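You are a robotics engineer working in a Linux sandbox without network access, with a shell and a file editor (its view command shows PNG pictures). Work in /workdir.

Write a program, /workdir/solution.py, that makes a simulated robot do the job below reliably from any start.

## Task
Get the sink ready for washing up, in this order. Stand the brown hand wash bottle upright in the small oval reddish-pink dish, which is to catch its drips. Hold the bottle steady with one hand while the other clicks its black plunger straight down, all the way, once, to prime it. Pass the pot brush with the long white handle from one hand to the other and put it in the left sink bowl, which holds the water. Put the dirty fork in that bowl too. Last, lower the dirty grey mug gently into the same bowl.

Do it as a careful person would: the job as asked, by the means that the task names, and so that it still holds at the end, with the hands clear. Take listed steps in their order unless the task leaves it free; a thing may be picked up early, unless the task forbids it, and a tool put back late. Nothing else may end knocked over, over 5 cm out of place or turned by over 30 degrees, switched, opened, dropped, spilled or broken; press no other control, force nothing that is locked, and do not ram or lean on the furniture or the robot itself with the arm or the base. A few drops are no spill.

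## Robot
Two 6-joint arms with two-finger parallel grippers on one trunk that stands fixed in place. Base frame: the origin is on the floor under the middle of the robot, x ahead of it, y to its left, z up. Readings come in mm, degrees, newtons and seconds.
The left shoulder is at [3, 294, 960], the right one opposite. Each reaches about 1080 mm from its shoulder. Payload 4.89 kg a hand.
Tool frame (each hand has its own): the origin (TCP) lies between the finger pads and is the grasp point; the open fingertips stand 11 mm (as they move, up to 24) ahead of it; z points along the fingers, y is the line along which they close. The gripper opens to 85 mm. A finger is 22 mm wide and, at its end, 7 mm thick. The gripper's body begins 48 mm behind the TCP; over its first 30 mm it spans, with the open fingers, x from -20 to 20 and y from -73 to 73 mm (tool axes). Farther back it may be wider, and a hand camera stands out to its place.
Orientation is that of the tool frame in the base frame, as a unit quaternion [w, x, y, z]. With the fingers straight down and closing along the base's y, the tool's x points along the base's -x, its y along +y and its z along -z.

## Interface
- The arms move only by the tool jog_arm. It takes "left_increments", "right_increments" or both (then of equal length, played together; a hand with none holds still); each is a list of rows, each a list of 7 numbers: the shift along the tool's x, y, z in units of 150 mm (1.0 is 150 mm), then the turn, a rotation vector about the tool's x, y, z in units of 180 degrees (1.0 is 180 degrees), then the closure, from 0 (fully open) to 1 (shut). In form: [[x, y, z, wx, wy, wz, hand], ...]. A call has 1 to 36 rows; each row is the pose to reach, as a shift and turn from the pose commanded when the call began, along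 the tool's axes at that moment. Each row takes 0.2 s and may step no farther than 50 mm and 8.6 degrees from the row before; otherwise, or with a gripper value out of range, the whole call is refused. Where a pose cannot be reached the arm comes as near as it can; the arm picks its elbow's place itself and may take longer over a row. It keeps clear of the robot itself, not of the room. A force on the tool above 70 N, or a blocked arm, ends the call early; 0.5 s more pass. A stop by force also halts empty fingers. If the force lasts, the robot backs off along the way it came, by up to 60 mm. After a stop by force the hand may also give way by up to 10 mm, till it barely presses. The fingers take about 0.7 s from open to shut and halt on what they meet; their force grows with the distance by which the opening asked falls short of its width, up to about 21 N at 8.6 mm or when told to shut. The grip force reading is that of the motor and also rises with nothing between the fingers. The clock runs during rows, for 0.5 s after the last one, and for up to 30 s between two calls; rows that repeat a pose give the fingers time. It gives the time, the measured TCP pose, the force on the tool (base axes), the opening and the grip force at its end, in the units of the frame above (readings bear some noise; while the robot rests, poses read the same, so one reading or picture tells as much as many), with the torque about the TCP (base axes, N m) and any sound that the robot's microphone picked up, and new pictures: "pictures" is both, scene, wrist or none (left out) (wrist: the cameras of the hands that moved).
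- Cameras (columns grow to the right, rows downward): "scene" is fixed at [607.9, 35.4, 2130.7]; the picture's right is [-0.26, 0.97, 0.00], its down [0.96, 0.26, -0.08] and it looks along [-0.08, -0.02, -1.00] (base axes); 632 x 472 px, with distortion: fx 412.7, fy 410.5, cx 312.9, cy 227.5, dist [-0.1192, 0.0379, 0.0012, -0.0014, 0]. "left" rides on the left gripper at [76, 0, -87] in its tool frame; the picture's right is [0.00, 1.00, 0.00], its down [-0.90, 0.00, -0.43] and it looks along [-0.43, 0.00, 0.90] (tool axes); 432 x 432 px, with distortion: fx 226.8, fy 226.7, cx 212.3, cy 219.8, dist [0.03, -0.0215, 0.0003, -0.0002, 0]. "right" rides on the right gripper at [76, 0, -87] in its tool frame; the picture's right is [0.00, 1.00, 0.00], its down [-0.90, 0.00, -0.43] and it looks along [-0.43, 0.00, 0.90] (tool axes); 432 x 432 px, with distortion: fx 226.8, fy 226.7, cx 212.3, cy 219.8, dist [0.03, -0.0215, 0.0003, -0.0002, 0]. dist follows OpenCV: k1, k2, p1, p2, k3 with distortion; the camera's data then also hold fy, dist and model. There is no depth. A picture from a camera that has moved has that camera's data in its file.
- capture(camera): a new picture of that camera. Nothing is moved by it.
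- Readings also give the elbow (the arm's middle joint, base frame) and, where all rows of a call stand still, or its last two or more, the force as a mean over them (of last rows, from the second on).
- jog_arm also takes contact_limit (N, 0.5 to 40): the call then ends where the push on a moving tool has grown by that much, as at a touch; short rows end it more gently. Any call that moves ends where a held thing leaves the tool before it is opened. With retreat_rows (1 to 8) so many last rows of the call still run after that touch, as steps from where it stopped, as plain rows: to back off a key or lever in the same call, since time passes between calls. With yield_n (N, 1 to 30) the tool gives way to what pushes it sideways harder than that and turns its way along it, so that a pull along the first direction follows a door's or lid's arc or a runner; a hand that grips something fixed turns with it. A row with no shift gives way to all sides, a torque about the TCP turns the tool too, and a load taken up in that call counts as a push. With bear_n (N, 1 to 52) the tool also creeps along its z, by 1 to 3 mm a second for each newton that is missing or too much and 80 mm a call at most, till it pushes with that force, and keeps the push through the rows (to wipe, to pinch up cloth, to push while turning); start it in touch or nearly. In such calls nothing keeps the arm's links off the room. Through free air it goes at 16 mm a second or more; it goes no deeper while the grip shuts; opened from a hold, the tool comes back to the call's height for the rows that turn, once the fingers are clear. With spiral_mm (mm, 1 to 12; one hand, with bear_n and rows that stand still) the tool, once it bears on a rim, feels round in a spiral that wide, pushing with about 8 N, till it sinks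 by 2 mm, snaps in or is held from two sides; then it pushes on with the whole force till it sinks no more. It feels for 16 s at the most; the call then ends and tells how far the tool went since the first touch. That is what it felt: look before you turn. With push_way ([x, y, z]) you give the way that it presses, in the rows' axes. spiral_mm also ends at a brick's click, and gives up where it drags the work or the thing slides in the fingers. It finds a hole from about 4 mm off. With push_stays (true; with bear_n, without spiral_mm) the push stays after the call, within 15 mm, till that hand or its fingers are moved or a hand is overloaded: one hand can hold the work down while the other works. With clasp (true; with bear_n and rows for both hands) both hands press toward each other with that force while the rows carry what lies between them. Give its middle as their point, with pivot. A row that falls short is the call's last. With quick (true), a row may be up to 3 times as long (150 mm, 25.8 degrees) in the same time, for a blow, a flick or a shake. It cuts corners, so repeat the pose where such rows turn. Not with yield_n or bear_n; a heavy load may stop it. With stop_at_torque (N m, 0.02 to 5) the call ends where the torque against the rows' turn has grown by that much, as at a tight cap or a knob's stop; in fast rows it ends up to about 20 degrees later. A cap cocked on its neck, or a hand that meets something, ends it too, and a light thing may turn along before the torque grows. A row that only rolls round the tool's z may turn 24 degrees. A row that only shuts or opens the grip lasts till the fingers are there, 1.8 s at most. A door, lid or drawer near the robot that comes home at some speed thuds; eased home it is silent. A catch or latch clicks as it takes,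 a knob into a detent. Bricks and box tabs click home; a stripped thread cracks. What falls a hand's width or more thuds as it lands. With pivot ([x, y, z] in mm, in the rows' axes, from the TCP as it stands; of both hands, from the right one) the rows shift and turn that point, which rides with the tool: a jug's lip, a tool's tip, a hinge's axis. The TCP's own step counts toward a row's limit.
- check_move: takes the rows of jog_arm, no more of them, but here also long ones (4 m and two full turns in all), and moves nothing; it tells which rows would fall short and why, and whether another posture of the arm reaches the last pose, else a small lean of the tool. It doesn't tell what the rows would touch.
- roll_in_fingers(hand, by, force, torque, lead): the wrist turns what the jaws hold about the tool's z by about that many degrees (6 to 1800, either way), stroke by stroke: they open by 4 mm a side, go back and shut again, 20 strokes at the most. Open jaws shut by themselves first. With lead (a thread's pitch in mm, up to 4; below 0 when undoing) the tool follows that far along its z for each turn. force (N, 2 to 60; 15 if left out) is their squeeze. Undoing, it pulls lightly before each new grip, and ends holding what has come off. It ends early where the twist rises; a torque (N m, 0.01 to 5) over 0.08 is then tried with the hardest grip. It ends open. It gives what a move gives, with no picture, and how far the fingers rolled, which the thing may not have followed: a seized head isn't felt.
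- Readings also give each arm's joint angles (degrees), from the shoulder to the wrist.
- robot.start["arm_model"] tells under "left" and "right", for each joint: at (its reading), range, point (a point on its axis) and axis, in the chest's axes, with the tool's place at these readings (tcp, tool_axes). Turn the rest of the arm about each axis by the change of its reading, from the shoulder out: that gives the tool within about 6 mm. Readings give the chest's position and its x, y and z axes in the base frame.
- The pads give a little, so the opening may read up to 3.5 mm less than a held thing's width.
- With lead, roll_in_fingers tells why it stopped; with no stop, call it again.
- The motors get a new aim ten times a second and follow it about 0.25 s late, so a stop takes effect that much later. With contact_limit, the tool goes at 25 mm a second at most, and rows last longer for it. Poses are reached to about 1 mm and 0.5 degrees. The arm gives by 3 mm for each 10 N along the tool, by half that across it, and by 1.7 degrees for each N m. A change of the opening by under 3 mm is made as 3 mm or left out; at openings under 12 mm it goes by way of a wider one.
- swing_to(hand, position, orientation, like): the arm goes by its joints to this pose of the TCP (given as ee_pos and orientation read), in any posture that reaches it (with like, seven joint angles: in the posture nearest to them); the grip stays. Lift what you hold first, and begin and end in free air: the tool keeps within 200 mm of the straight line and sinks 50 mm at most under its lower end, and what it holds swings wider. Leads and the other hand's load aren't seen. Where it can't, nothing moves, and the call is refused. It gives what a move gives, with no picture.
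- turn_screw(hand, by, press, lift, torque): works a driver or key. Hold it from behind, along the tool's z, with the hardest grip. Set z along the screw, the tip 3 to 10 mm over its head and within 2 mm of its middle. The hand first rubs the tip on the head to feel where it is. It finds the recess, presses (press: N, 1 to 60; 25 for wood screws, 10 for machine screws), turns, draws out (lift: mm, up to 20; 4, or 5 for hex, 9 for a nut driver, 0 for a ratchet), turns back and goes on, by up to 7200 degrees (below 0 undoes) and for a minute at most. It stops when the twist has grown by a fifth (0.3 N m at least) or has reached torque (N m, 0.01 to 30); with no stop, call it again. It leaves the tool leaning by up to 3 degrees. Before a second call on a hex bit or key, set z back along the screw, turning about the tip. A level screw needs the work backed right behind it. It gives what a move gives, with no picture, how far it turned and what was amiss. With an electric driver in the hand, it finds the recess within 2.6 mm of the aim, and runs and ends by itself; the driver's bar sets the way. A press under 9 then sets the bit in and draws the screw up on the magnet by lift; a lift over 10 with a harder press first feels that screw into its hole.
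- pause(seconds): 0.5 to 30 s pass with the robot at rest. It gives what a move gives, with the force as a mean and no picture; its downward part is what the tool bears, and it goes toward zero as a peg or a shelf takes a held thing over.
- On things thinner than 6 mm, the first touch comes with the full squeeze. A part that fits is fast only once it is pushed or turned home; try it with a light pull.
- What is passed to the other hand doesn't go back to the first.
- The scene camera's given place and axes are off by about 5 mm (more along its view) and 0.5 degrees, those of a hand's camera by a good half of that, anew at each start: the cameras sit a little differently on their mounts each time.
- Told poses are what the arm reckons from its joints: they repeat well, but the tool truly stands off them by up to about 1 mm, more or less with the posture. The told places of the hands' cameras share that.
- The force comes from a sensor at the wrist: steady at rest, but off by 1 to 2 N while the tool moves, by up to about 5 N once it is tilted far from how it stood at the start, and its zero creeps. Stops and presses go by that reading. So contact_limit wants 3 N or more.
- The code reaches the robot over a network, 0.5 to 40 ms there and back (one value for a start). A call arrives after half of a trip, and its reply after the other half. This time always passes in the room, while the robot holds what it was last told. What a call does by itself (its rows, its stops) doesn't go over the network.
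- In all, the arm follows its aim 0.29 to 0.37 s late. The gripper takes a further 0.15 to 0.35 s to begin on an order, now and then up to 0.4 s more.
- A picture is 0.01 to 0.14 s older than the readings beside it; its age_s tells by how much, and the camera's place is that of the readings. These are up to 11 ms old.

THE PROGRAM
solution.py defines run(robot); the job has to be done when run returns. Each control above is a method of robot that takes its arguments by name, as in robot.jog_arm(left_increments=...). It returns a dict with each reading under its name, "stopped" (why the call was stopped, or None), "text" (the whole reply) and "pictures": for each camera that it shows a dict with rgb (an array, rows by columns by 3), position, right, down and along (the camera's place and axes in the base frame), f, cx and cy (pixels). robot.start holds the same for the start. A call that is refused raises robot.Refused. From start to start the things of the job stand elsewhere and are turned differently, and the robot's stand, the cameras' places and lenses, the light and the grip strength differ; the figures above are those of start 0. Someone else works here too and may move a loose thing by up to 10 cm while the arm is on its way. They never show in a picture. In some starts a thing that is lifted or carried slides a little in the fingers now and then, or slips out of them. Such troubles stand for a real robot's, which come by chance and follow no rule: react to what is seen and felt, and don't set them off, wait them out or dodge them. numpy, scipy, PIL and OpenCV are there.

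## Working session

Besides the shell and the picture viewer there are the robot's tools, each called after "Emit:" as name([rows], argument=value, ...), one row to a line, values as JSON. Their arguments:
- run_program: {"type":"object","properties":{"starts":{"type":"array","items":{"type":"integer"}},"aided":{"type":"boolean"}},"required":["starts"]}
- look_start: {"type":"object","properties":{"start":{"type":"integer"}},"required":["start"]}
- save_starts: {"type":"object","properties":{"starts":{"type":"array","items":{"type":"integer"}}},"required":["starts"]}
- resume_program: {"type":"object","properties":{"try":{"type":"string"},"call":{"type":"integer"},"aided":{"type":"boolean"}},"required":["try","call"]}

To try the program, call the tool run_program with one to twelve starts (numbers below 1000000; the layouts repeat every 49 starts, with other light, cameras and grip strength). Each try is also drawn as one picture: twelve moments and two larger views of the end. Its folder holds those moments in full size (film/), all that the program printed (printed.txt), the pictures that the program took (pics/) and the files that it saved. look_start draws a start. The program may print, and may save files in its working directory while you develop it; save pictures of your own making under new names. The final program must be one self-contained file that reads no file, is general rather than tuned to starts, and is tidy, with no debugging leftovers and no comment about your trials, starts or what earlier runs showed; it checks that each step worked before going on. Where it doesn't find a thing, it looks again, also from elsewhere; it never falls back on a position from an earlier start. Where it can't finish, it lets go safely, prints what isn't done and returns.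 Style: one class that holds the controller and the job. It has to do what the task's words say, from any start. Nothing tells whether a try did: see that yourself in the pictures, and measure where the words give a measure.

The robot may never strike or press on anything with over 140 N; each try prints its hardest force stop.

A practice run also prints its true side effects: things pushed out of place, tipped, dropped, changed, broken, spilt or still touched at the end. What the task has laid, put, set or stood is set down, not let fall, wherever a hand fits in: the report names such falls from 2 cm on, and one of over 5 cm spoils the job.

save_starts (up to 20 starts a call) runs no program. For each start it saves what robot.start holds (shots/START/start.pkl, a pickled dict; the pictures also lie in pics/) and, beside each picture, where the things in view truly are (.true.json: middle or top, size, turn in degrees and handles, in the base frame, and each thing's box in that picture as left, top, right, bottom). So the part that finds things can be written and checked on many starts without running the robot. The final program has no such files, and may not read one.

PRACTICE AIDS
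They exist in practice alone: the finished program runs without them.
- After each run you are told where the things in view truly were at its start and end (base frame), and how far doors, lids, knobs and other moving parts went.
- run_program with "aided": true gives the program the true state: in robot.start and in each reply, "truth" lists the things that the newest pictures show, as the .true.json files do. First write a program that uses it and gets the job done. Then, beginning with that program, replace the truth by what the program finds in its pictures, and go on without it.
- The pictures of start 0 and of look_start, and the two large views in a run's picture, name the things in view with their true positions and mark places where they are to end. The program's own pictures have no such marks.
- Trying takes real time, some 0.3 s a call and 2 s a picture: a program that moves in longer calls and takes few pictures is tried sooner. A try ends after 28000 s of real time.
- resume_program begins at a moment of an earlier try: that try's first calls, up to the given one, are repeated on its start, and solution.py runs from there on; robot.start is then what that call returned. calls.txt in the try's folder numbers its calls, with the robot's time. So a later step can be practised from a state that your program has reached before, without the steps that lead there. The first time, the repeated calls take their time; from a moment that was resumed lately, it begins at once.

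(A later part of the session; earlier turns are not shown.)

```bash
cd /workdir && cat src/1_head.py
```

```text
"""Get the sink ready for washing up.

The hand wash bottle is stood in the dish and primed, the pot brush is passed
from hand to hand into the left bowl, and the fork and the mug follow it.

Lengths are in mm and angles in degrees; a pose is a 4 x 4 matrix in the base
frame. The sink frame lies on the floor under the middle of the left bowl, with
x toward the wall and y to the left. It is found anew in the first pictures.
"""
import contextlib

import cv2
import numpy as np
from scipy.spatial.transform import Rotation

HANDS = ("left", "right")
OTHER = {"left": "right", "right": "left"}
SIDE = {"left": 1.0, "right": -1.0}
OPEN = 85.0


# ---------------------------------------------------------------- geometry

def shift(x, y, z):
    """Translations; the arguments may be arrays."""
    offset = np.stack(np.broadcast_arrays(x, y, z), -1)
    pose = np.zeros(offset.shape[:-1] + (4, 4)) + np.eye(4)
    pose[..., :3, 3] = offset
    return pose


def turn(axis, degrees):
    """Rotations about "x", "y" or "z"; the angle may be an array."""
    angle = np.radians(degrees)
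    i, j = {"x": (1, 2), "y": (2, 0), "z": (0, 1)}[axis]
    pose = np.zeros(np.shape(angle) + (4, 4)) + np.eye(4)
    pose[..., i, i] = pose[..., j, j] = np.cos(angle)
    pose[..., j, i] = np.sin(angle)
    pose[..., i, j] = -np.sin(angle)
    return pose


def pointing(heading, dip, roll=0.0):
    """Tool orientations: fingers toward `heading`, `dip` under the level."""
    return turn("z", heading) @ turn("y", np.add(dip, 90.0)) @ turn("z", roll)


def apply(pose, points):
    """Points (..., n, 3) carried by poses (..., 4, 4)."""
    return points @ np.swapaxes(pose[..., :3, :3], -1, -2) + pose[..., None, :3, 3]


def place_of(pose):
    return pose[..., :3, 3]


def heading_of(pose):
    return np.degrees(np.arctan2(pose[..., 1, 0], pose[..., 0, 0]))


def flat(pose):
    """The x, y and heading of a pose."""
    return np.r_[place_of(pose)[:2], heading_of(pose)]


def length(vectors):
    return np.sqrt(np.sum(np.square(vectors), -1))


def wrap(angle, period=360.0):
    return (angle + period / 2) % period - period / 2


def apart(a, b):
    """Distance and angle between poses."""
    trace = np.sum(a[..., :3, :3] * b[..., :3, :3], (-1, -2))
    return length(place_of(a) - place_of(b)), np.degrees(np.arccos(np.clip((trace - 1) / 2, -1, 1)))


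def blend(a, b, shares):
    """Poses on the straight way from a to b."""
    shares = np.asarray(shares, float)[:, None]
    twist = Rotation.from_matrix(a[:3, :3].T @ b[:3, :3]).as_rotvec()
    poses = shift(*(place_of(a) + shares * (place_of(b) - place_of(a))).T)
    poses[:, :3, :3] = a[:3, :3] @ Rotation.from_rotvec(shares * twist).as_matrix()
    return poses


def paced(poses, pace, joints):
    """A fine chain of poses thinned to rows of at most `pace` mm that start and end softly and rush no joint."""
    distance, angle = apart(poses[:-1], poses[1:])
    swing = np.abs(wrap(np.diff(joints, axis=0))).max(1)
    done = np.r_[0, np.cumsum(np.max([distance / pace, angle / min(7.0, 2 + pace / 6), swing / 9], 0))]
    count = int(np.ceil(done[-1])) + (2 if pace > 15 else 1)
    speed = np.minimum(np.minimum(np.arange(count) + 1, count - np.arange(count)), 3 if pace > 15 else 1)
    marks = np.interp(np.cumsum(speed) / speed.sum() * done[-1], done, np.arange(len(poses)))
    below = np.minimum(marks.astype(int), len(poses) - 2)
    return np.concatenate([blend(poses[i], poses[i + 1], [mark - i]) for i, mark in zip(below, marks)])


def connect(start, goal, clear, draw):
    """Corners of a clear way between two states, by random trees grown from both ends, or None."""
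    def advance(a, b):
        states = np.linspace(a, b, int(length(b - a) / 14) + 2)[1:]
        blocked = np.flatnonzero(~clear(states))
        return (b, True) if not len(blocked) else (states[blocked[0] - 2] if blocked[0] > 2 else None, False)

    def grow(tree, target):
        branch = min(tree, key=lambda chain: length(chain[-1] - target))
        state, arrived = advance(branch[-1], target)
        if state is not None:
            tree.append(branch + [state])
        return state, arrived

    if advance(start, goal)[1]:
        return [start, goal]
    trees = [[start]], [[goal]]
    for count in range(400):
        state, _ = grow(trees[count % 2], draw(count))
        if state is not None and grow(trees[1 - count % 2], state)[1]:
            break
    else:
        return None
    way = trees[0][-1] + trees[1][-1][-2::-1]
    for share in (0.5, 0.3, 0.7, 0.5, 0.25, 0.5):
        dense = [p for a, b in zip(way, way[1:]) for p in (a, a + share * (b - a))] + [goal]
        way, i = [start], 0
        while i < len(dense) - 1:
            i = next(j for j in range(len(dense) - 1, i, -1) if j == i + 1 or advance(dense[i], dense[j])[1])
            way.append(dense[i])
    return way


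def cheapest(cost, further_cost, batch=1):
    """Index and total of the best choice; `further_cost` of indices is only asked for while it can matter."""
    best, total = None, np.inf
    order = np.argsort(cost)
    for part in np.split(order, np.arange(batch, len(order), batch)):
        if cost[part[0]] >= total:
            break
        totals = cost[part] + further_cost(part)
        if totals.min() < total:
            best, total = part[np.argmin(totals)], totals.min()
    return best, total


def grid(*values):
    """All combinations of the values, as flat arrays."""
    return [v.ravel().astype(float) for v in np.meshgrid(*values, indexing="ij")]


def beads(start, end, radius, count):
    """Spheres (x, y, z, radius) strung along a line."""
    return np.c_[np.linspace(start, end, count), np.full(count, radius)]


def ring(rx, ry, z, count):
    angle = np.arange(count) * 2 * np.pi / count
    return np.c_[rx * np.cos(angle), ry * np.sin(angle), np.full(count, float(z))]


def box_distance(points, boxes):
    """Signed distance to the nearest of the boxes (x0, x1, y0, y1, z0, z1)."""
    nearest = np.full(points.shape[:-1], np.inf, np.float32)
    x, y, z = np.moveaxis(points, -1, 0)
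    for x0, x1, y0, y1, z0, z1 in boxes:
        dx, dy, dz = np.maximum(x0 - x, x - x1), np.maximum(y0 - y, y - y1), np.maximum(z0 - z, z - z1)
        outside = np.sqrt(np.maximum(dx, 0) ** 2 + np.maximum(dy, 0) ** 2 + np.maximum(dz, 0) ** 2)
        nearest = np.minimum(nearest, outside + np.minimum(np.maximum(np.maximum(dx, dy), dz), 0))
    return nearest


def sphere_distance(points, spheres):
    """Distance from points (..., n, 3) to the nearest of the spheres (..., m, 4)."""
    centres = spheres[..., :3]
    square = (np.sum(points ** 2, -1)[..., None] + np.sum(centres ** 2, -1)[..., None, :]
              - 2 * points @ np.swapaxes(centres, -1, -2))
    return np.min(np.sqrt(np.maximum(square, 0)) - spheres[..., None, :, 3], -1)


def carried(pose, spheres):
    """Spheres (n, 4) carried by poses (..., 4, 4)."""
    centres = apply(pose, spheres[:, :3])
    return np.concatenate([centres, np.broadcast_to(spheres[:, 3:], centres.shape[:-1] + (1,))], -1)


# --------------------------------------------------------------- the robot

ARM_ROOT = np.array([60.0, 420.0, 960.0])  # of the left arm; the right one is its mirror image
UPPER_ARM, FOREARM, WRIST_LINK, TOOL_LENGTH = 425.0, 392.0, 100.0, 242.0
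SHOULDER_OUT, ELBOW_OUT, WRIST_OUT = 138.0, 7.0, 134.0
JOINT_LOW = np.array([-150.0, -75.0, 8.0, -60.0, 16.0, -170.0])
JOINT_HIGH = np.array([150.0, 100.0, 158.0, 266.0, 164.0, 170.0])
JOINT_LEVER = np.array([9.0, 9.0, 7.0, 3.5, 3.5, 1.2])  # mm that a degree of each joint is worth
STAND = [(-220, 170, -540, 540, 0, 800), (-130, -55, -40, 40, 700, 1500), (-150, 50, -130, 130, 1430, 1640)]
CAMERA_MOUNT = shift(76.0, 0.0, -87.0) @ turn("y", -25.5) @ turn("z", 90.0)


def arm_frames(hand, joints):
    """Tool poses and spheres round the links for joint angles (..., 6)."""
    q = np.radians(joints)[..., None]
    mirror = np.array([1.0, SIDE[hand], 1.0])
    east, north, up = np.eye(3)
    ahead = np.cos(q[..., 0, :]) * east - np.sin(q[..., 0, :]) * north
    aside = np.sin(q[..., 0, :]) * east + np.cos(q[..., 0, :]) * north

    def leaning(angle):
        return np.sin(angle) * ahead + np.cos(angle) * up

    upper, fore = leaning(q[..., 1, :]), leaning(q[..., 1, :] + q[..., 2, :])
    pitch = q[..., 1, :] + q[..., 2, :] - q[..., 3, :]
    link = leaning(pitch + np.pi / 2)
    z = leaning(pitch + np.pi) * np.sin(q[..., 4, :]) - aside * np.cos(q[..., 4, :])
    x = np.cross(z, link) * np.sin(q[..., 5, :]) - link * np.cos(q[..., 5, :])
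    shoulder = ARM_ROOT - SHOULDER_OUT * aside
    elbow = ARM_ROOT - ELBOW_OUT * aside + UPPER_ARM * upper
    wrist1 = elbow + FOREARM * fore
    wrist2 = wrist1 - (WRIST_OUT - ELBOW_OUT) * aside
    wrist3 = wrist2 + WRIST_LINK * link
    balls = [(shoulder + d * aside, radius) for d, radius in ((130, 61), (50, 61), (-18, 78))]
    balls += [(shoulder + d * upper, 56) for d in (70, 140, 210, 280, 350)]
    balls += [(elbow - d * aside, 66) for d in (0, 70, 140)]
    balls += [(elbow + d * fore, 48) for d in (75, 135, 195, 255, 315)]
    balls += [(wrist1 - d * aside, 60) for d in (-3, 42, 85)]
    balls += [(wrist2 + d * link, 56) for d in (-6, 50)]
    balls += [(wrist3 - 8 * z, 52), (wrist3 + 42 * z, 46), (wrist3 + 82 * z, 43)]
    centres = np.stack([centre for centre, _ in balls], -2) * mirror
    radii = np.broadcast_to(np.array([[r] for _, r in balls], float), centres.shape[:-1] + (1,))
    tool = shift(*np.moveaxis((wrist3 + TOOL_LENGTH * z) * mirror, -1, 0))
    tool[..., :3, :3] = np.stack([x * mirror, np.cross(z * mirror, x * mirror), z * mirror], -1)
    return tool, np.concatenate([centres, radii], -1)


def arm_joints(hand, tool):
    """Joint angles, elbow up and wrist unflipped, for tool poses; those out of reach get a singular posture."""
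    mirror = np.array([1.0, SIDE[hand], 1.0])
    x, z = tool[..., :3, 0] * mirror, tool[..., :3, 2] * mirror
    wrist = place_of(tool) * mirror - TOOL_LENGTH * z - ARM_ROOT
    swing = np.arctan2(wrist[..., 1], wrist[..., 0]) + np.arcsin(np.minimum(WRIST_OUT / length(wrist[..., :2]), 1))
    ahead = np.stack([np.cos(swing), np.sin(swing), 0 * swing], -1)
    bend = np.arccos(np.clip(z[..., 0] * ahead[..., 1] - z[..., 1] * ahead[..., 0], -1, 1))
    pitch = np.arctan2(np.sum(z * ahead, -1), z[..., 2])
    link = np.sin(pitch)[..., None] * [0.0, 0.0, 1.0] - np.cos(pitch)[..., None] * ahead
    out = np.sum((wrist - WRIST_LINK * link) * ahead, -1)
    high = wrist[..., 2] - WRIST_LINK * link[..., 2]
    elbow = np.arccos(np.clip((out ** 2 + high ** 2 - UPPER_ARM ** 2 - FOREARM ** 2) / 2 / UPPER_ARM / FOREARM, -1, 1))
    lean = np.arctan2(out, high) - np.arctan2(FOREARM * np.sin(elbow), UPPER_ARM + FOREARM * np.cos(elbow))
    roll = np.arctan2(np.sum(x * np.cross(z, link), -1), -np.sum(x * link, -1))
    joints = np.degrees(np.stack([-swing, lean, elbow, lean + elbow + np.pi - pitch, bend, roll], -1))
    joints[..., 3] = wrap(joints[..., 3] - 103) + 103
    return joints


def posture_slack(joints, opening):
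    """Degrees to the nearest joint limit, singular posture or touch of knuckles and wrist; below 0 if beyond one."""
    lean, fore = np.radians(joints[..., 1]), np.radians(joints[..., 1] + joints[..., 2])
    reach = (UPPER_ARM * np.sin(lean) + FOREARM * np.sin(fore)
             + WRIST_LINK * np.cos(fore - np.radians(joints[..., 3])))
    sharpest_bend = 154 - max(opening - 44, 0) / 4 + wrap(joints[..., 5] - 58, 180) ** 2 / 300
    return np.min([np.min(np.minimum(joints - JOINT_LOW, JOINT_HIGH - joints), -1), (reach - 90) / 4,
                   sharpest_bend - joints[..., 4]], 0)


def fingertip(opening):
    """How far the fingertips stand ahead of the TCP."""
    return np.sqrt(57.0 ** 2 - (opening / 2 - 5.2) ** 2) - 32.6


def gripper_spheres(opening):
    """Spheres round the gripper and its camera, in the tool frame; those of the fingers come first."""
    half, tip = opening / 2, fingertip(opening)
    knuckle = np.interp(opening, [0, 42, 85], [56, 61, 68]), np.interp(opening, [0, 42, 85], [-68, -77, -91])
    quarter = np.vstack([[(7, half + 4, tip - 4, 4.5), (5, half + 7, tip - 14, 7.5), (5, half + 7, tip - 27, 7.5),
                          (8, half + 10, tip - 46, 11)],
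                         beads((6, half + 24, tip - 54), (6, knuckle[0] - 2, knuckle[1]), 11, 4)])
    fingers = (quarter[:, None] * [(1, 1, 1, 1), (1, -1, 1, 1), (-1, 1, 1, 1), (-1, -1, 1, 1)]).reshape(-1, 4)
    body = [(0, 16, -70, 23), (0, -16, -70, 23), (0, 28, -90, 23), (0, -28, -90, 23), (0, 0, -122, 41),
            (82, 0, -101, 23), (55, 0, -114, 14), (-44, 0, -96, 18), (-44, 0, -116, 18)]
    return np.vstack([fingers, body])


# ------------------------------------------------ the kitchen (sink frame)

COUNTER, DECK, WATER, BOWL_FLOOR, COUNTER_EDGE, WALL = 910.0, 913.0, 800.0, 750.0, -328.0, 315.0
BOWLS = {"left": (-12.0, 0.0, 190.0, 190.0), "right": (-12.0, -390.0, 190.0, 177.0)}  # middle, half size
DRAIN = np.array([[5.0, 22.0, 755.0, 46.0]])  # a sphere round the plug of the left bowl
FURNITURE = [
    (WALL, 900, -3000, 3000, 0, 2600), (-2000, 900, 1330, 3000, 0, 2600),  # walls
    (-500, -320, -1250, -560, 0, 880),                                 # dishwasher door
    (-152, 290, 250, 595, 900, 1046), (55, 290, 252, 605, 900, 1110),  # dish rack
    (72, 304, 222, 578, 1120, 1138), (80, 296, 234, 566, 1100, 1120),  # baking pan
    (268, WALL, -325, -48, 900, 1182),                                 # cutting board
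    (225, WALL, -620, -330, 900, 1085), (110, WALL, -900, -610, 900, 1180),  # sponges and brushes
    (-330, -10, -1150, -765, 900, 1235),                               # jug and cups
]
FITTINGS = np.vstack([
    beads((240, -187, 930), (240, -187, 1020), 30, 4), beads((240, -187, 1050), (238, -190, 1350), 20, 11),
    beads((230, -230, 990), (218, -256, 1078), 20, 4), beads((215, -203, 1153), (29, -329, 1154), 18, 9),
    beads((226, -200, 1385), (185, -236, 1445), 22, 3), beads((160, -258, 1463), (118, -293, 1463), 22, 3),
    beads((92, -315, 1445), (52, -349, 1385), 22, 3), beads((42, -358, 1350), (40, -358, 1052), 23, 12),  # tap
    beads((272, 61, 935), (272, 61, 1025), 28, 4), beads((257, 92, 935), (257, 92, 1025), 28, 4),
    [(264, 76, 1050, 24), (263, 75, 1075, 16), (243, 65, 1080, 10)],  # the other soap bottle
])


def bowl_inset(points, bowl):
    """How far points lie inside the walls of a bowl, seen from above."""
    x, y, half_x, half_y = BOWLS[bowl]
    dx, dy = np.abs(points[..., 0] - x) - half_x + 65, np.abs(points[..., 1] - y) - half_y + 65
    return 65 - np.hypot(np.maximum(dx, 0), np.maximum(dy, 0)) - np.minimum(np.maximum(dx, dy), 0)


def basin_inset(points):
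    """How far points lie inside either of the bowls."""
    return np.maximum(bowl_inset(points, "left"), bowl_inset(points, "right"))


def top_height(x, y):
    """The height of the sink's deck or of the counter round it."""
    return np.where((x > -247) & (y > -610) & (y < 237), DECK, COUNTER)


def kitchen_distance(points):
    """Signed distance to the counter, the sink and what stands round it."""
    x, y, z = np.moveaxis(points, -1, 0)
    inset = basin_inset(points) - 0.04 * np.maximum(DECK - z, 0)
    free, above, deep = np.maximum(inset, COUNTER_EDGE - x), z - top_height(x, y), z - BOWL_FLOOR
    gap = np.hypot(np.maximum(free, 0), np.maximum(above, 0)) + np.minimum(np.maximum(free, above), 0)
    fillet = 28 - np.hypot(np.maximum(28 - inset, 0), np.maximum(28 - deep, 0))
    in_bowl = (inset > 0) & (above < 0)
    gap = np.where(in_bowl, np.minimum(gap, np.where(inset < 28, np.where(deep < 28, fillet, gap), deep)), gap)
    return np.minimum(np.minimum(gap, box_distance(points, FURNITURE)), sphere_distance(points, FITTINGS))


# --------------------------------------------------------------- the things
# Upright things have their origin under their middle. The bottle's nozzle points along -y,
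# the mug's handle, the fork's prongs and the brush's head along x.

COLLAR, PUMP_TOP, PUMP_STROKE, DISH_FLOOR, MUG_HEIGHT, MUG_WALL = 172.0, 218.0, 12.0, 4.0, 95.0, 37.0
MIDDLE = {"bottle": (0, 0, 130), "dish": (0, 0, 10), "brush": (0, 0, 0), "fork": (0, 0, 8), "mug": (0, 0, 60)}
BULK = {
    "bottle": np.vstack([beads((0, 0, 28), (0, 0, 128), 31, 5), beads((0, 0, 165), (0, 0, 207), 15, 3),
                         [(0, -26, 210, 10)]]),
    "dish": np.c_[np.vstack([ring(44, 30, 10, 10), [(0, 0, 8)]]), np.full(11, 12.0)],
    "brush": np.vstack([beads((-100, 0, 0), (50, 0, 0), 11, 9), beads((84, -13, 4), (84, 13, 4), 22, 2)]),
    "fork": np.vstack([beads((-90, 0, 8), (20, 0, 8), 8, 8), beads((42, 0, 13), (88, 0, 13), 13, 3)]),
    "mug": np.vstack([np.c_[ring(24, 24, z, 6), np.full(6, 18.0)] for z in (17, 47, 79)]
                     + [beads((56, 0, 35), (56, 0, 72), 15, 2)]),
}
```

```bash
cd /workdir && cat src/2_vision.py
```

```text
# ------------------------------------------------------------------ vision
# A thing is known by its outline, a table of short pieces. A piece is a bit of an edge, or one flank
# of a cone, whose place then depends on the view. Its cues weigh what the picture shows there: an edge
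# of the same direction, and how much lighter, redder and yellower the inside is than the outside. A fifth
# number is what these must earn to speak for the pose. A sum above zero says that the thing is there.

PIECE = np.dtype([("centre", "f4", 3), ("axis", "f4", 3), ("facing", "f4", 3), ("cues", "f4", 5), ("corner", "f4", 2),
                  ("radius", "f4"), ("taper", "f4"), ("side", "f4"), ("probe", "f4"), ("steepest", "f4")])
BLURS = 0.8 * 2.0 ** np.arange(5)  # px
WET_DEMAND = 0.75  # in the water, things look pale and drown in glare
HELD_DEMAND = 0.5  # a thing in the fingers is known to be there
# How readily it shifts along the tool's x, y and z and turns about its y, z and x.
PLAY = {"bottle": (20, 3, 15, 20, 8, 30), "brush": (15, 1, 2.5, 15, 0.6, 1)}
OPEN_WATER = (60, 85)  # nearer than this to the bowl's walls, the water line may pass for a handle
# The search's step and twist, the turn after which a thing looks the same, and how far its height may seem off.
SEARCH_STEPS = {"bottle": (8, 30, 360, 6.0), "dish": (8, 30, 180, 1.0), "brush": (7, 8, 360, 1.0),
                "fork": (6, 6, 360, 1.0), "mug": (7, 20, 360, 1.0)}


def pieces(count, **fields):
    table = np.zeros(count, PIECE)
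    for field, value in {"side": 1, "probe": 3, "steepest": 1e6, **fields}.items():
        table[field] = value
    return table


def edge(corners, spacing, **fields):
    """Pieces along a line of corners that has the inside on its left, seen from above."""
    corners = np.array(corners, float)
    done = np.r_[0, np.cumsum(length(np.diff(corners, axis=0)))]
    marks = np.linspace(0, done[-1], 2 * max(round(done[-1] / spacing), 1) + 1)[1::2]
    behind, ahead = (np.stack([np.interp(marks + d, done, c) for c in corners.T], -1) for d in (-0.5, 0.5))
    return pieces(len(marks), centre=(behind + ahead) / 2, axis=(ahead - behind) / length(ahead - behind)[:, None],
                  **fields)


def hoop(x, y, z, half_x, half_y, spacing, corner=None, near_half=False, **fields):
    """Pieces round a level ellipse or, with a corner radius, a rounded rectangle."""
    unit = ring(1, 1, 0, 72) @ turn("z", 2.5)[:3, :3].T
    size = np.array([half_x, half_y, 0.0])
    points = unit * size if corner is None else unit * corner + np.sign(unit) * (size - corner)
    table = edge(np.vstack([points, points[:1]]) + [x, y, z], spacing, **fields)
    if near_half:
        table["facing"] = np.cross(table["axis"], [0, 0, 1])
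    return table


def cone(start, end, radii, count, **fields):
    """Pieces along both flanks of a cone."""
    share, side = grid((np.arange(count) + 0.5) / count, (1, -1))
    span = np.subtract(end, start)
    return pieces(2 * count, centre=start + share[:, None] * span, axis=span / length(span), side=side,
                  radius=np.interp(share, (0, 1), radii), taper=(radii[0] - radii[1]) / length(span), **fields)


def dish_outline():
    return hoop(0, 0, 18, 54, 40, 9, cues=(55, 0, 50, 0, 45), probe=5)


def bottle_outline():
    return np.concatenate([
        hoop(0, 0, 2, 23.5, 19.5, 12, corner=12, near_half=True, cues=(25, 0, 10, 10, 18)),
        cone((0, 0, 6), (0, 0, 131), (12, 12), 11, corner=(12.5, 8.5), cues=(25, 0, 18, 10, 25), probe=5),
        cone((0, 0, 131), (0, 0, 143), (14.5, 9.5), 2, corner=(10, 7), cues=(38, 0, 20, 10, 30), probe=4, steepest=1),
        cone((0, 0, 143), (0, 0, 155), (16, 8), 2, corner=(2, 2), cues=(38, 0, 20, 10, 30), probe=4, steepest=0.7),
        hoop(0, 0, 155, 12.5, 12.5, 8, near_half=True, cues=(60, 0, 0, 0, 20)),
        cone((0, 0, 156), (0, 0, 187), (12.5, 12.5), 4, cues=(75, -16, 0, 0, 25)),
        hoop(0, 0, 187, 12.5, 12.5, 10, cues=(50, 0, 0, 0, 10)),
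        cone((0, 0, 190), (0, 0, 205), (3, 3), 2, cues=(90, -20, 0, 0, 32), probe=2.5, steepest=0.75),
        hoop(0, 0, 208, 12, 12, 9, near_half=True, cues=(40, 0, 0, 0, 10)),
        cone((0, 0, 208), (0, 0, PUMP_TOP), (12, 12), 1, cues=(120, -25, 0, 0, 50)),
        hoop(0, 0, PUMP_TOP, 12, 12, 9, cues=(45, 0, 0, 0, 12)),
        cone((0, -14, 211.5), (0, -34, 210.5), (2.5, 2.5), 3, cues=(40, -10, 0, 0, 15), probe=2.5)])


def mug_outline():
    handle = [(42, 0, 85), (61, 0, 78), (74, 0, 56), (65, 0, 32), (42, 0, 23)]
    upper = {"cues": (50, 0, 0, -30, 20), "facing": (1, 0, 1), "probe": 4}
    lower = {"cues": (25, -10, 0, -15, 15), "facing": (1, 0, 0.4), "probe": 4}
    return np.concatenate([
        hoop(0, 0, MUG_HEIGHT, 39.5, 39.5, 11, cues=(55, 25, 0, 0, 33), probe=2),
        hoop(0, 0, MUG_HEIGHT, 35.5, 35.5, 11, cues=(35, -25, 10, 20, 21), probe=2),
        cone((0, 0, 5), (0, 0, 90), (39, 39), 5, cues=(35, 0, 0, 0, 20)),
        hoop(0, 0, 2, 38, 38, 14, near_half=True, cues=(20, 0, 0, 0, 12)),
        hoop(0, 0, 10, 34, 34, 16, cues=(15, -10, 0, 0, 9), probe=8),
        *(cone(*handle[i:i + 2], (6.5, 6.5), count, **part)
          for i, (count, part) in enumerate([(3, upper), (2, upper), (2, lower), (1, lower)]))])


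def fork_outline(heights):
    """The outline of a fork whose tail, handle, neck, head and tips lie at the given heights."""
    along, half = np.array([-94, -70, -20, 15, 22, 38, 56]), np.array([5, 5, 3, 2, 3.5, 11, 12.5])
    height = np.interp(np.r_[along, 60, 98], (-94, -70, 15, 58, 98), heights)
    rim = np.c_[along, half, height[:-2]]

    def sides(corners, spacing, cues, probe=2):
        return [edge(line, spacing, cues=cues, probe=probe) for line in (corners * (1, -1, 1), corners[::-1])]

    return np.concatenate([
        hoop(-92, 0, height[0], 5.5, 5.5, 4, cues=(130, 0, 20, 0, 62), probe=2)[2:7],
        *sides(rim[:3], 10, (30, -12, 25, 0, 30)), *sides(rim[2:5], 10, (45, 0, 45, 0, 42)),
        *sides(rim[:4] * (1, 0, 1) + (0, 3, 0), 20, (25, 0, 25, -10, 5), probe=4.5),
        *sides(rim[4:6], 5, (60, 0, 55, 0, 42)), *sides(rim[5:], 10, (40, -25, 50, 0, 55)),
        *(cone((60, 7 * y, height[-2]), (98, 6.3 * y, height[-1]), (1.3, 1.2), 3, cues=(30, 0, 10, 0, 19), probe=1.6)
          for y in (-1.5, -0.5, 0.5, 1.5))])


def edgewise_fork_outline(side):
    """The thin, bent line that a fork shows when it has fallen on its edge."""
    spine = np.c_[(-94, -40, 0, 22, 42, 56, 72, 97), side * np.array([-8, -3.5, 0, 1.5, -3.5, -8, -6, 9]), [15] * 8]
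    return np.concatenate([cone(*spine[i:i + 2], (1.3, 1.3), count, cues=(25, -20, 10, 0, 25), probe=1.3)
                           for i, count in enumerate((5, 4, 3, 3, 3, 3, 4))])


def brush_outline(bend):
    """The outline of a brush whose handle bows to the left by `bend`."""
    spine = np.c_[(-103, -70, -25, 15, 42, 58), bend * np.array([-0.3, 0, 1, 0.5, 0, -0.3]), np.zeros(6)]
    radii, fan = (7.5, 9, 6.5, 4, 6.5, 10), ring(1, 1, 0, 18)[np.arange(-4, 5)]
    cues = [(75, 0, 15, -12, 47)] * 2 + [(80, 0, 0, -12, 47)] * 2 + [(70, 0, 0, 45, 34)]
    return np.concatenate([
        hoop(-101, spine[0, 1], 0, 7, 7, 5, cues=(90, 15, 0, 0, 40))[2:7],
        *(cone(*spine[i:i + 2], radii[i:i + 2], count, cues=cues[i]) for i, count in enumerate((3, 4, 4, 3, 2))),
        *(edge((62, 0, 0) + np.outer((20, 40), way), 10, cues=(55, 0, 0, 0, 18)) for way in fan),
        edge((69, 0, 0) + 32 * fan, 10, cues=(0, -50, -15, 15, 31), probe=15)])


def raised_brush_outline():
    """The outline of a brush in the air, seen from any side: its handle sags, and its bristles point up and ahead."""
    spine = np.c_[(-110, -90, -60, -20, 15, 44, 62), np.zeros(7), (2, 0.5, -2, -6, -7, -8, -9)]
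    radii, root = (3, 6.5, 8, 6.5, 4.7, 6, 7), np.array([70, 0, -4])
    heading, rise = np.c_[grid((-70, -35, 0, 35, 70), (10, 45)), [(0, 0), (27, 75)]]
    bristles = (turn("z", heading) @ turn("y", -rise))[:, :3, 0]
    return np.concatenate([
        *(cone(*spine[i:i + 2], radii[i:i + 2], count, cues=(75, 0, 0, 0, 47))
          for i, count in enumerate((3, 4, 4, 4, 3))),
        cone(*spine[5:], radii[5:], 3, corner=(0, 2.5), cues=(70, 0, 0, 45, 34)),
        *(edge(root + np.outer((12, 34), way), 11, cues=(55, 0, 0, 0, 18)) for way in bristles),
        cone(root + (6, 0, 6), root + (19, 0, 17), (9, 22), 3, corner=(0, 6), cues=(0, -50, 0, 0, 25), probe=8)])


def sink_outline():
    """The rim of the sink and of its bowls, the counter's edge and the drains, in the sink frame."""
    deck = [(120, 234), (-222, 234), (-244, 212), (-244, -582), (-222, -604), (60, -604)]
    left = [(140, 190), (-147, 186), (-189, 165), (-204, 120), (-204, -130), (-187, -173), (-147, -191), (130, -191)]
    right = [(130, -207), (-147, -210), (-190, -228), (-207, -270),
             (-207, -510), (-189, -553), (-147, -572), (130, -570)]
    return np.concatenate([
        edge(np.insert(deck, 2, DECK - 2, 1), 25, cues=(40, 0, 0, -40, 15), probe=8),
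        *(edge(np.insert(rim, 2, DECK, 1), 25, cues=(40, 0, 0, 0, 10)) for rim in (left, right)),
        edge([(-319, 800, COUNTER), (-319, -600, COUNTER)], 50, cues=(40, 30, 0, 0, 15), probe=5),
        *(hoop(x, y, BOWL_FLOOR, 43, 43, 25, cues=(40, 0, 0, 0, 10)) for x, y in ((7, 22), (-22, -401)))])


OUTLINES = {"sink": [sink_outline()], "dish": [dish_outline()], "bottle": [bottle_outline()], "mug": [mug_outline()],
            "fork": [fork_outline((3, 8, 11, 3, 22)), fork_outline((3, 6, 12, 19, 2)),  # face up, face down
                     edgewise_fork_outline(1), edgewise_fork_outline(-1)],
            "brush": [brush_outline(bend) for bend in (-3, 0, 3)]}
HELD_OUTLINES = {"bottle": OUTLINES["bottle"], "brush": [raised_brush_outline()]}


def prepare(picture, screens):
    """What matching needs of a picture; `screens` are spheres that hide what lies behind them."""
    lens = np.array([[picture["f"], 0, picture["cx"]], [0, picture.get("fy", picture["f"]), picture["cy"]], [0, 0, 1]])
    distortion = np.array(picture.get("dist", [0.0] * 5))
    rgb = cv2.undistort(np.ascontiguousarray(picture["rgb"], np.float32), lens, distortion)
    light = np.log(rgb + 12)
    colour = light @ np.array([[1.6, 12, 5], [1.6, -12, 5], [1.6, 0, -10]], np.float32)
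    directions, colours = [], []
    for level, blur in enumerate(BLURS):
        smooth = cv2.GaussianBlur(light, (0, 0), 0.6 * 1.5 ** level) - cv2.GaussianBlur(light, (0, 0), 3 * 1.5 ** level)
        dx, dy = (cv2.Sobel(smooth, -1, *order, scale=1.5 ** level / 8) for order in ((1, 0), (0, 1)))
        tensor = np.stack([dx * dx - dy * dy, 2 * dx * dy, dx * dx + dy * dy], -2).mean(-1)
        tensor = cv2.GaussianBlur(tensor, (0, 0), 0.8 * blur)
        strongest = cv2.dilate(tensor[..., 2], np.ones((2 * round(2 * blur) + 1,) * 2, np.uint8))
        directions.append(tensor[..., :2] / np.sqrt((tensor[..., 2] + 1e-5) * (strongest + 1.5e-4))[..., None])
        colours.append(cv2.GaussianBlur(colour, (0, 0), 0.6 * blur))
    camera = shift(*picture["position"])
    camera[:3, :3] = Rotation.from_matrix(np.array([picture[a] for a in ("right", "down", "along")]).T).as_matrix()
    hidden = np.full(rgb.shape[:2], np.inf, np.float32)
    centres = apply(np.linalg.inv(camera), screens[:, :3])
    shell = np.vstack([ring(np.cos(a), np.cos(a), np.sin(a), 10) for a in np.linspace(-1.2, 1.2, 5)])
    for i in np.argsort(-centres[:, 2]):
        points = (centres[i] + screens[i, 3] * shell) @ lens.T
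        if points[:, 2].min() > 5:
            cv2.fillConvexPoly(hidden, cv2.convexHull((points[:, :2] / points[:, 2:]).astype(np.int32)), centres[i, 2])
    hidden[[0, -1]] = hidden[:, [0, -1]] = 0
    hidden = cv2.erode(hidden, np.ones((7, 7), np.uint8))
    return {"camera": camera, "lens": lens.astype(np.float32), "hidden": hidden,
            "directions": np.reshape(directions, (-1, 2)), "colours": np.reshape(colours, (-1, 3))}


def trace(outline, poses, view):
    """Pixel places, depths and outward directions of the pieces for each pose, and whether each faces the camera."""
    local = (np.linalg.inv(view["camera"]) @ poses).astype(np.float32)
    turns = np.moveaxis(local[:, :3, :3], 1, 0)
    centre = turns @ outline["centre"].T + local[:, :3, 3].T[..., None]
    axis = turns @ outline["axis"].T
    along = -np.sum(centre * axis, 0)
    toward = -centre - along * axis
    distance = np.sqrt(np.sum(toward ** 2, 0)) + 1e-3
    toward /= distance
    front = (outline["radius"] - outline["taper"] * along) / distance
    across = axis[[1, 2, 0]] * toward[[2, 0, 1]] - axis[[2, 0, 1]] * toward[[1, 2, 0]]
    radial = front * toward + outline["side"] * np.sqrt(np.maximum(1 - front ** 2, 0)) * across
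    point = centre + outline["radius"] * radial
    if outline["corner"].any():
        for i in (0, 1):
            way = turns[..., i, None]
            point += way * outline["corner"][:, i] * np.tanh(3 * np.sum(radial * way, 0))
    normal = radial[:2] + outline["taper"] * axis[:2]
    normal /= np.sqrt(np.sum(normal ** 2, 0)) + 1e-6
    shown = (np.abs(front) < 1) & (point[2] > 20) & (np.sum(centre * (turns @ outline["facing"].T), 0) <= 0)
    shown &= along < outline["steepest"] * distance
    depth = np.maximum(point[2], 20)
    pixel = point[:2] / depth * view["lens"].diagonal()[:2, None, None] + view["lens"][:2, 2, None, None]
    return pixel, depth, normal, shown


def cues_at(outline, poses, view, blur):
    """The cues, from -1 to 1, of each piece in a picture blurred by so many mm; zero where it is out of sight."""
    pixel, depth, normal, shown = trace(outline, poses, view)
    height, width = view["hidden"].shape
    scale = view["lens"][0, 0] / depth
    level = np.clip(np.log2(blur * scale / BLURS[0]) + 0.5, 0, len(BLURS) - 1).astype(np.int32) * (height * width)

    def index(outward):
        column, row = (pixel + outward * normal + 0.5).astype(np.int32)
        return np.clip(row, 0, height - 1) * width + np.clip(column, 0, width - 1)

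    middle, inner = index(0), index(-np.maximum(outline["probe"] * scale, 1))
    outer = index(np.maximum(np.maximum(outline["probe"], 2 * blur) * scale, 1))
    shown &= depth < np.minimum(view["hidden"].take(inner), view["hidden"].take(outer))
    direction = view["directions"].take(middle + level, 0)
    along = direction[..., 0] * (normal[0] ** 2 - normal[1] ** 2) + direction[..., 1] * 2 * normal[0] * normal[1]
    step = np.tanh(view["colours"].take(inner + level, 0) - view["colours"].take(outer + level, 0))
    return np.dstack([along, step, np.full_like(along, -min(1.3 / blur, 1) ** 0.75)]) * shown[..., None]


def agreement(outlines, poses, views, blur, demand=1.0):
    """For each pose, how much the pictures speak for the best of the outlines; `demand` scales what is asked."""
    def total(outline, part):
        cues = sum(cues_at(outline, poses[part], view, blur) for view in views)
        cues[..., 4] *= demand[part, None]
        return cues.reshape(len(part), -1) @ outline["cues"].ravel() / 100

    demand = np.broadcast_to(demand, len(poses))
    parts = np.array_split(np.arange(len(poses)), len(poses) // 400 + 1)
    return np.concatenate([np.max([total(outline, part) for outline in outlines], 0) for part in parts])


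def climb(score, states, spread, blur, random, samples=80):
    """The best state near any of the given ones and its score, by sampling ever closer in ever sharper pictures."""
    covariance = np.tile(np.diag(np.square(spread)), (len(states), 1, 1))
    for blur in np.geomspace(blur, 0.8, 12):
        root = np.swapaxes(np.linalg.cholesky(covariance), 1, 2)
        steps = random.normal(size=(len(states), samples, len(spread))) @ root
        values = score((states[:, None] + steps).reshape(-1, len(spread)), blur).reshape(len(states), samples)
        best = np.argsort(-values, 1)[:, :samples // 6]
        elite = np.take_along_axis(steps, best[..., None], 1)
        states = states + elite.mean(1)
        covariance = 0.35 * covariance + 0.65 * np.swapaxes(elite, 1, 2) @ elite / elite.shape[1]
        kept = np.argsort(-np.take_along_axis(values, best, 1).mean(1))[:max(len(states) * 3 // 4, 3)]
        states, covariance = states[kept], covariance[kept]
    values = score(states, blur)
    return states[np.argmax(values)], values.max()


def search(score, states, spacing, blur, random):
    """The best state and its score, climbed to from the highest peaks of a grid of states."""
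    values, peaks = score(states, blur), []
    states = states[np.argsort(-values)[:3000]]
    while len(states) and len(peaks) < 24:
        peaks.append(states[0])
        states = states[np.any(np.abs(states - states[0]) > 2.5 * np.array(spacing), 1)]
    return climb(score, np.array(peaks), 0.8 * np.array(spacing), blur, random)


def surface_height(x, y):
    """The height of the bare counter, sink deck or bowl floor; NaN where nothing can lie."""
    points = np.stack([x, y, np.full_like(x, DECK + 8)], -1)
    height = np.where(basin_inset(points) > 0, BOWL_FLOOR, top_height(x, y))
    return np.where((x > COUNTER_EDGE - 10) & (box_distance(points, FURNITURE) > 0), height, np.nan)


def lying(name, states, dish=None):
    """Poses in the sink frame of a thing at rest at (x, y, yaw); the bottle may stand in a dish at (x, y)."""
    x, y, yaw = states.T
    z = surface_height(x, y)
    if name == "brush":
        z = np.where(bowl_inset(states, "left") > 0, WATER, z + 14)
    if name == "bottle" and dish is not None:
        z = z + DISH_FLOOR * (length(states[:, :2] - dish[:2]) < 30)
    return shift(x, y, np.nan_to_num(z, nan=-1e5)) @ turn("z", yaw)


def locate(name, views, sink, middle, reach, random, last=None, dish=None):
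    """The pose of a thing at rest within reach of a point of the sink frame, and how well it matches.

    The place and heading (x, y, yaw) at which it was last seen count a little in favour of a pose.
    """
    step, twist, period, give = SEARCH_STEPS[name]
    offsets = np.arange(-reach, reach + 1, step)
    x, y = grid(middle[0] + offsets, middle[1] + offsets)
    places = np.c_[x, y, 0 * x][np.hypot(x - middle[0], y - middle[1]) <= reach]
    centres = sink @ lying(name, places, dish) @ shift(*MIDDLE[name])
    places = places[np.any([in_frame(place_of(centres), view) for view in views], 0)]
    if not len(places):
        return None, 0.0

    def score(states, blur):
        poses = shift(0, 0, states[:, 3]) @ sink @ lying(name, states[:, :3], dish)
        demand = np.interp(bowl_inset(states, "left"), OPEN_WATER, (1.0, WET_DEMAND))
        value = agreement(OUTLINES[name], poses, views, blur, demand) - (states[:, 3] / give) ** 2
        if last is not None:
            value += np.exp(-(length(states[:, :2] - last[:2]) / 15) ** 2)
            value += np.exp(-(wrap(states[:, 2] - last[2], period) / 15) ** 2)
        return value

    twists = np.arange(0, period, twist)[:, None] * [0, 0, 1]
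    states = np.pad((places[:, None] + twists).reshape(-1, 3), ((0, 0), (0, 1)))
    found = [search(score, states, (step, step, twist, give / 2), 0.55 * step, random)]
    if last is not None:
        found += [climb(score, np.tile(np.r_[last, 0], (3, 1)), (size, size, size, give / 2), size / 2, random)
                  for size in (2.5, 6.0)]
    state, value = max(found, key=lambda pair: pair[1])
    return sink @ lying(name, state[None, :3], dish)[0], value


def locate_held(name, views, tool, in_tool, random):
    """The pose in the tool frame of a thing that may have slid and swung between the pads, and how well it matches."""
    def moved(states):
        x, y, z, swing, lean, spin = states.T
        return turn("y", swing) @ turn("z", lean) @ turn("x", spin) @ shift(x, y, z) @ in_tool

    def score(states, blur):
        match = agreement(HELD_OUTLINES[name], tool @ moved(states), views, blur, HELD_DEMAND)
        return match - length(states / PLAY[name])

    states = grid(np.arange(-40, 41, 5), 0, np.arange(-15, 16, 5), np.arange(-48, 49, 4), np.arange(-9, 10, 3), 0)
    state, value = search(score, np.transpose(states), (5, 2, 5, 4, 3, 8), 3.0, random)
    return moved(state[None])[0], value


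def locate_sink(views, random, last=None):
    """The sink frame and how well it matches, near its last pose or anywhere ahead of the robot."""
    def placed(states):
        return shift(states[:, 0], states[:, 1], 0) @ turn("z", states[:, 2])

    def score(states, blur):
        return agreement(OUTLINES["sink"], placed(states), views, blur)

    if last is None:
        states = np.transpose(grid(np.arange(450, 950, 14), np.arange(-900, 700, 14), np.arange(-12, 13, 4)))
        state, value = search(score, states, (14, 14, 4), 9.0, random)
    else:
        state, value = climb(score, flat(last)[None], (4, 4, 0.5), 3.0, random)
    return placed(state[None])[0], value


def in_frame(points, view):
    """Whether points lie in a picture or just outside it."""
    x, y, z = (apply(np.linalg.inv(view["camera"]), points) @ view["lens"].T).T
    height, width = view["hidden"].shape
    return (z > 20) & (np.abs(x / z / width - 0.5) < 0.6) & (np.abs(y / z / height - 0.5) < 0.6)


def mount_error(picture, tool, opening, random):
    """How far a hand's camera sits off its told place, in the tool frame, judged by the open finger pads."""
    half, rubber, thick, tip, heel = 11.0, 1.0, 6.0, 10.0, -28.0
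    face = [(-half, 0, heel + 8), (-half, 0, tip), (half, 0, tip)]
    flank = [(half, rubber, tip), (half, rubber, heel), (half, thick, heel), (half, thick, tip), (half, rubber, tip)]
    lines = np.array([*zip(face, face[1:]), *zip(flank, flank[1:])]) + (0, opening / 2, 0)
    outline = np.concatenate([edge(line * (1, side, 1), min(length(line[1] - line[0]) / 4, 4), cues=(30, 0, 0, 0, 0))
                              for line in lines for side in (1, -1)])
    views, offsets = [prepare(picture, np.zeros((0, 4)))], np.arange(-9, 9.1, 1.5)

    def score(states, blur):
        return agreement([outline], tool @ shift(*-states.T), views, blur / 2) - np.sum(states ** 2, 1) / 100

    return search(score, np.transpose(grid(offsets, offsets, offsets)), (1.5, 1.5, 1.5), 2.0, random)
```

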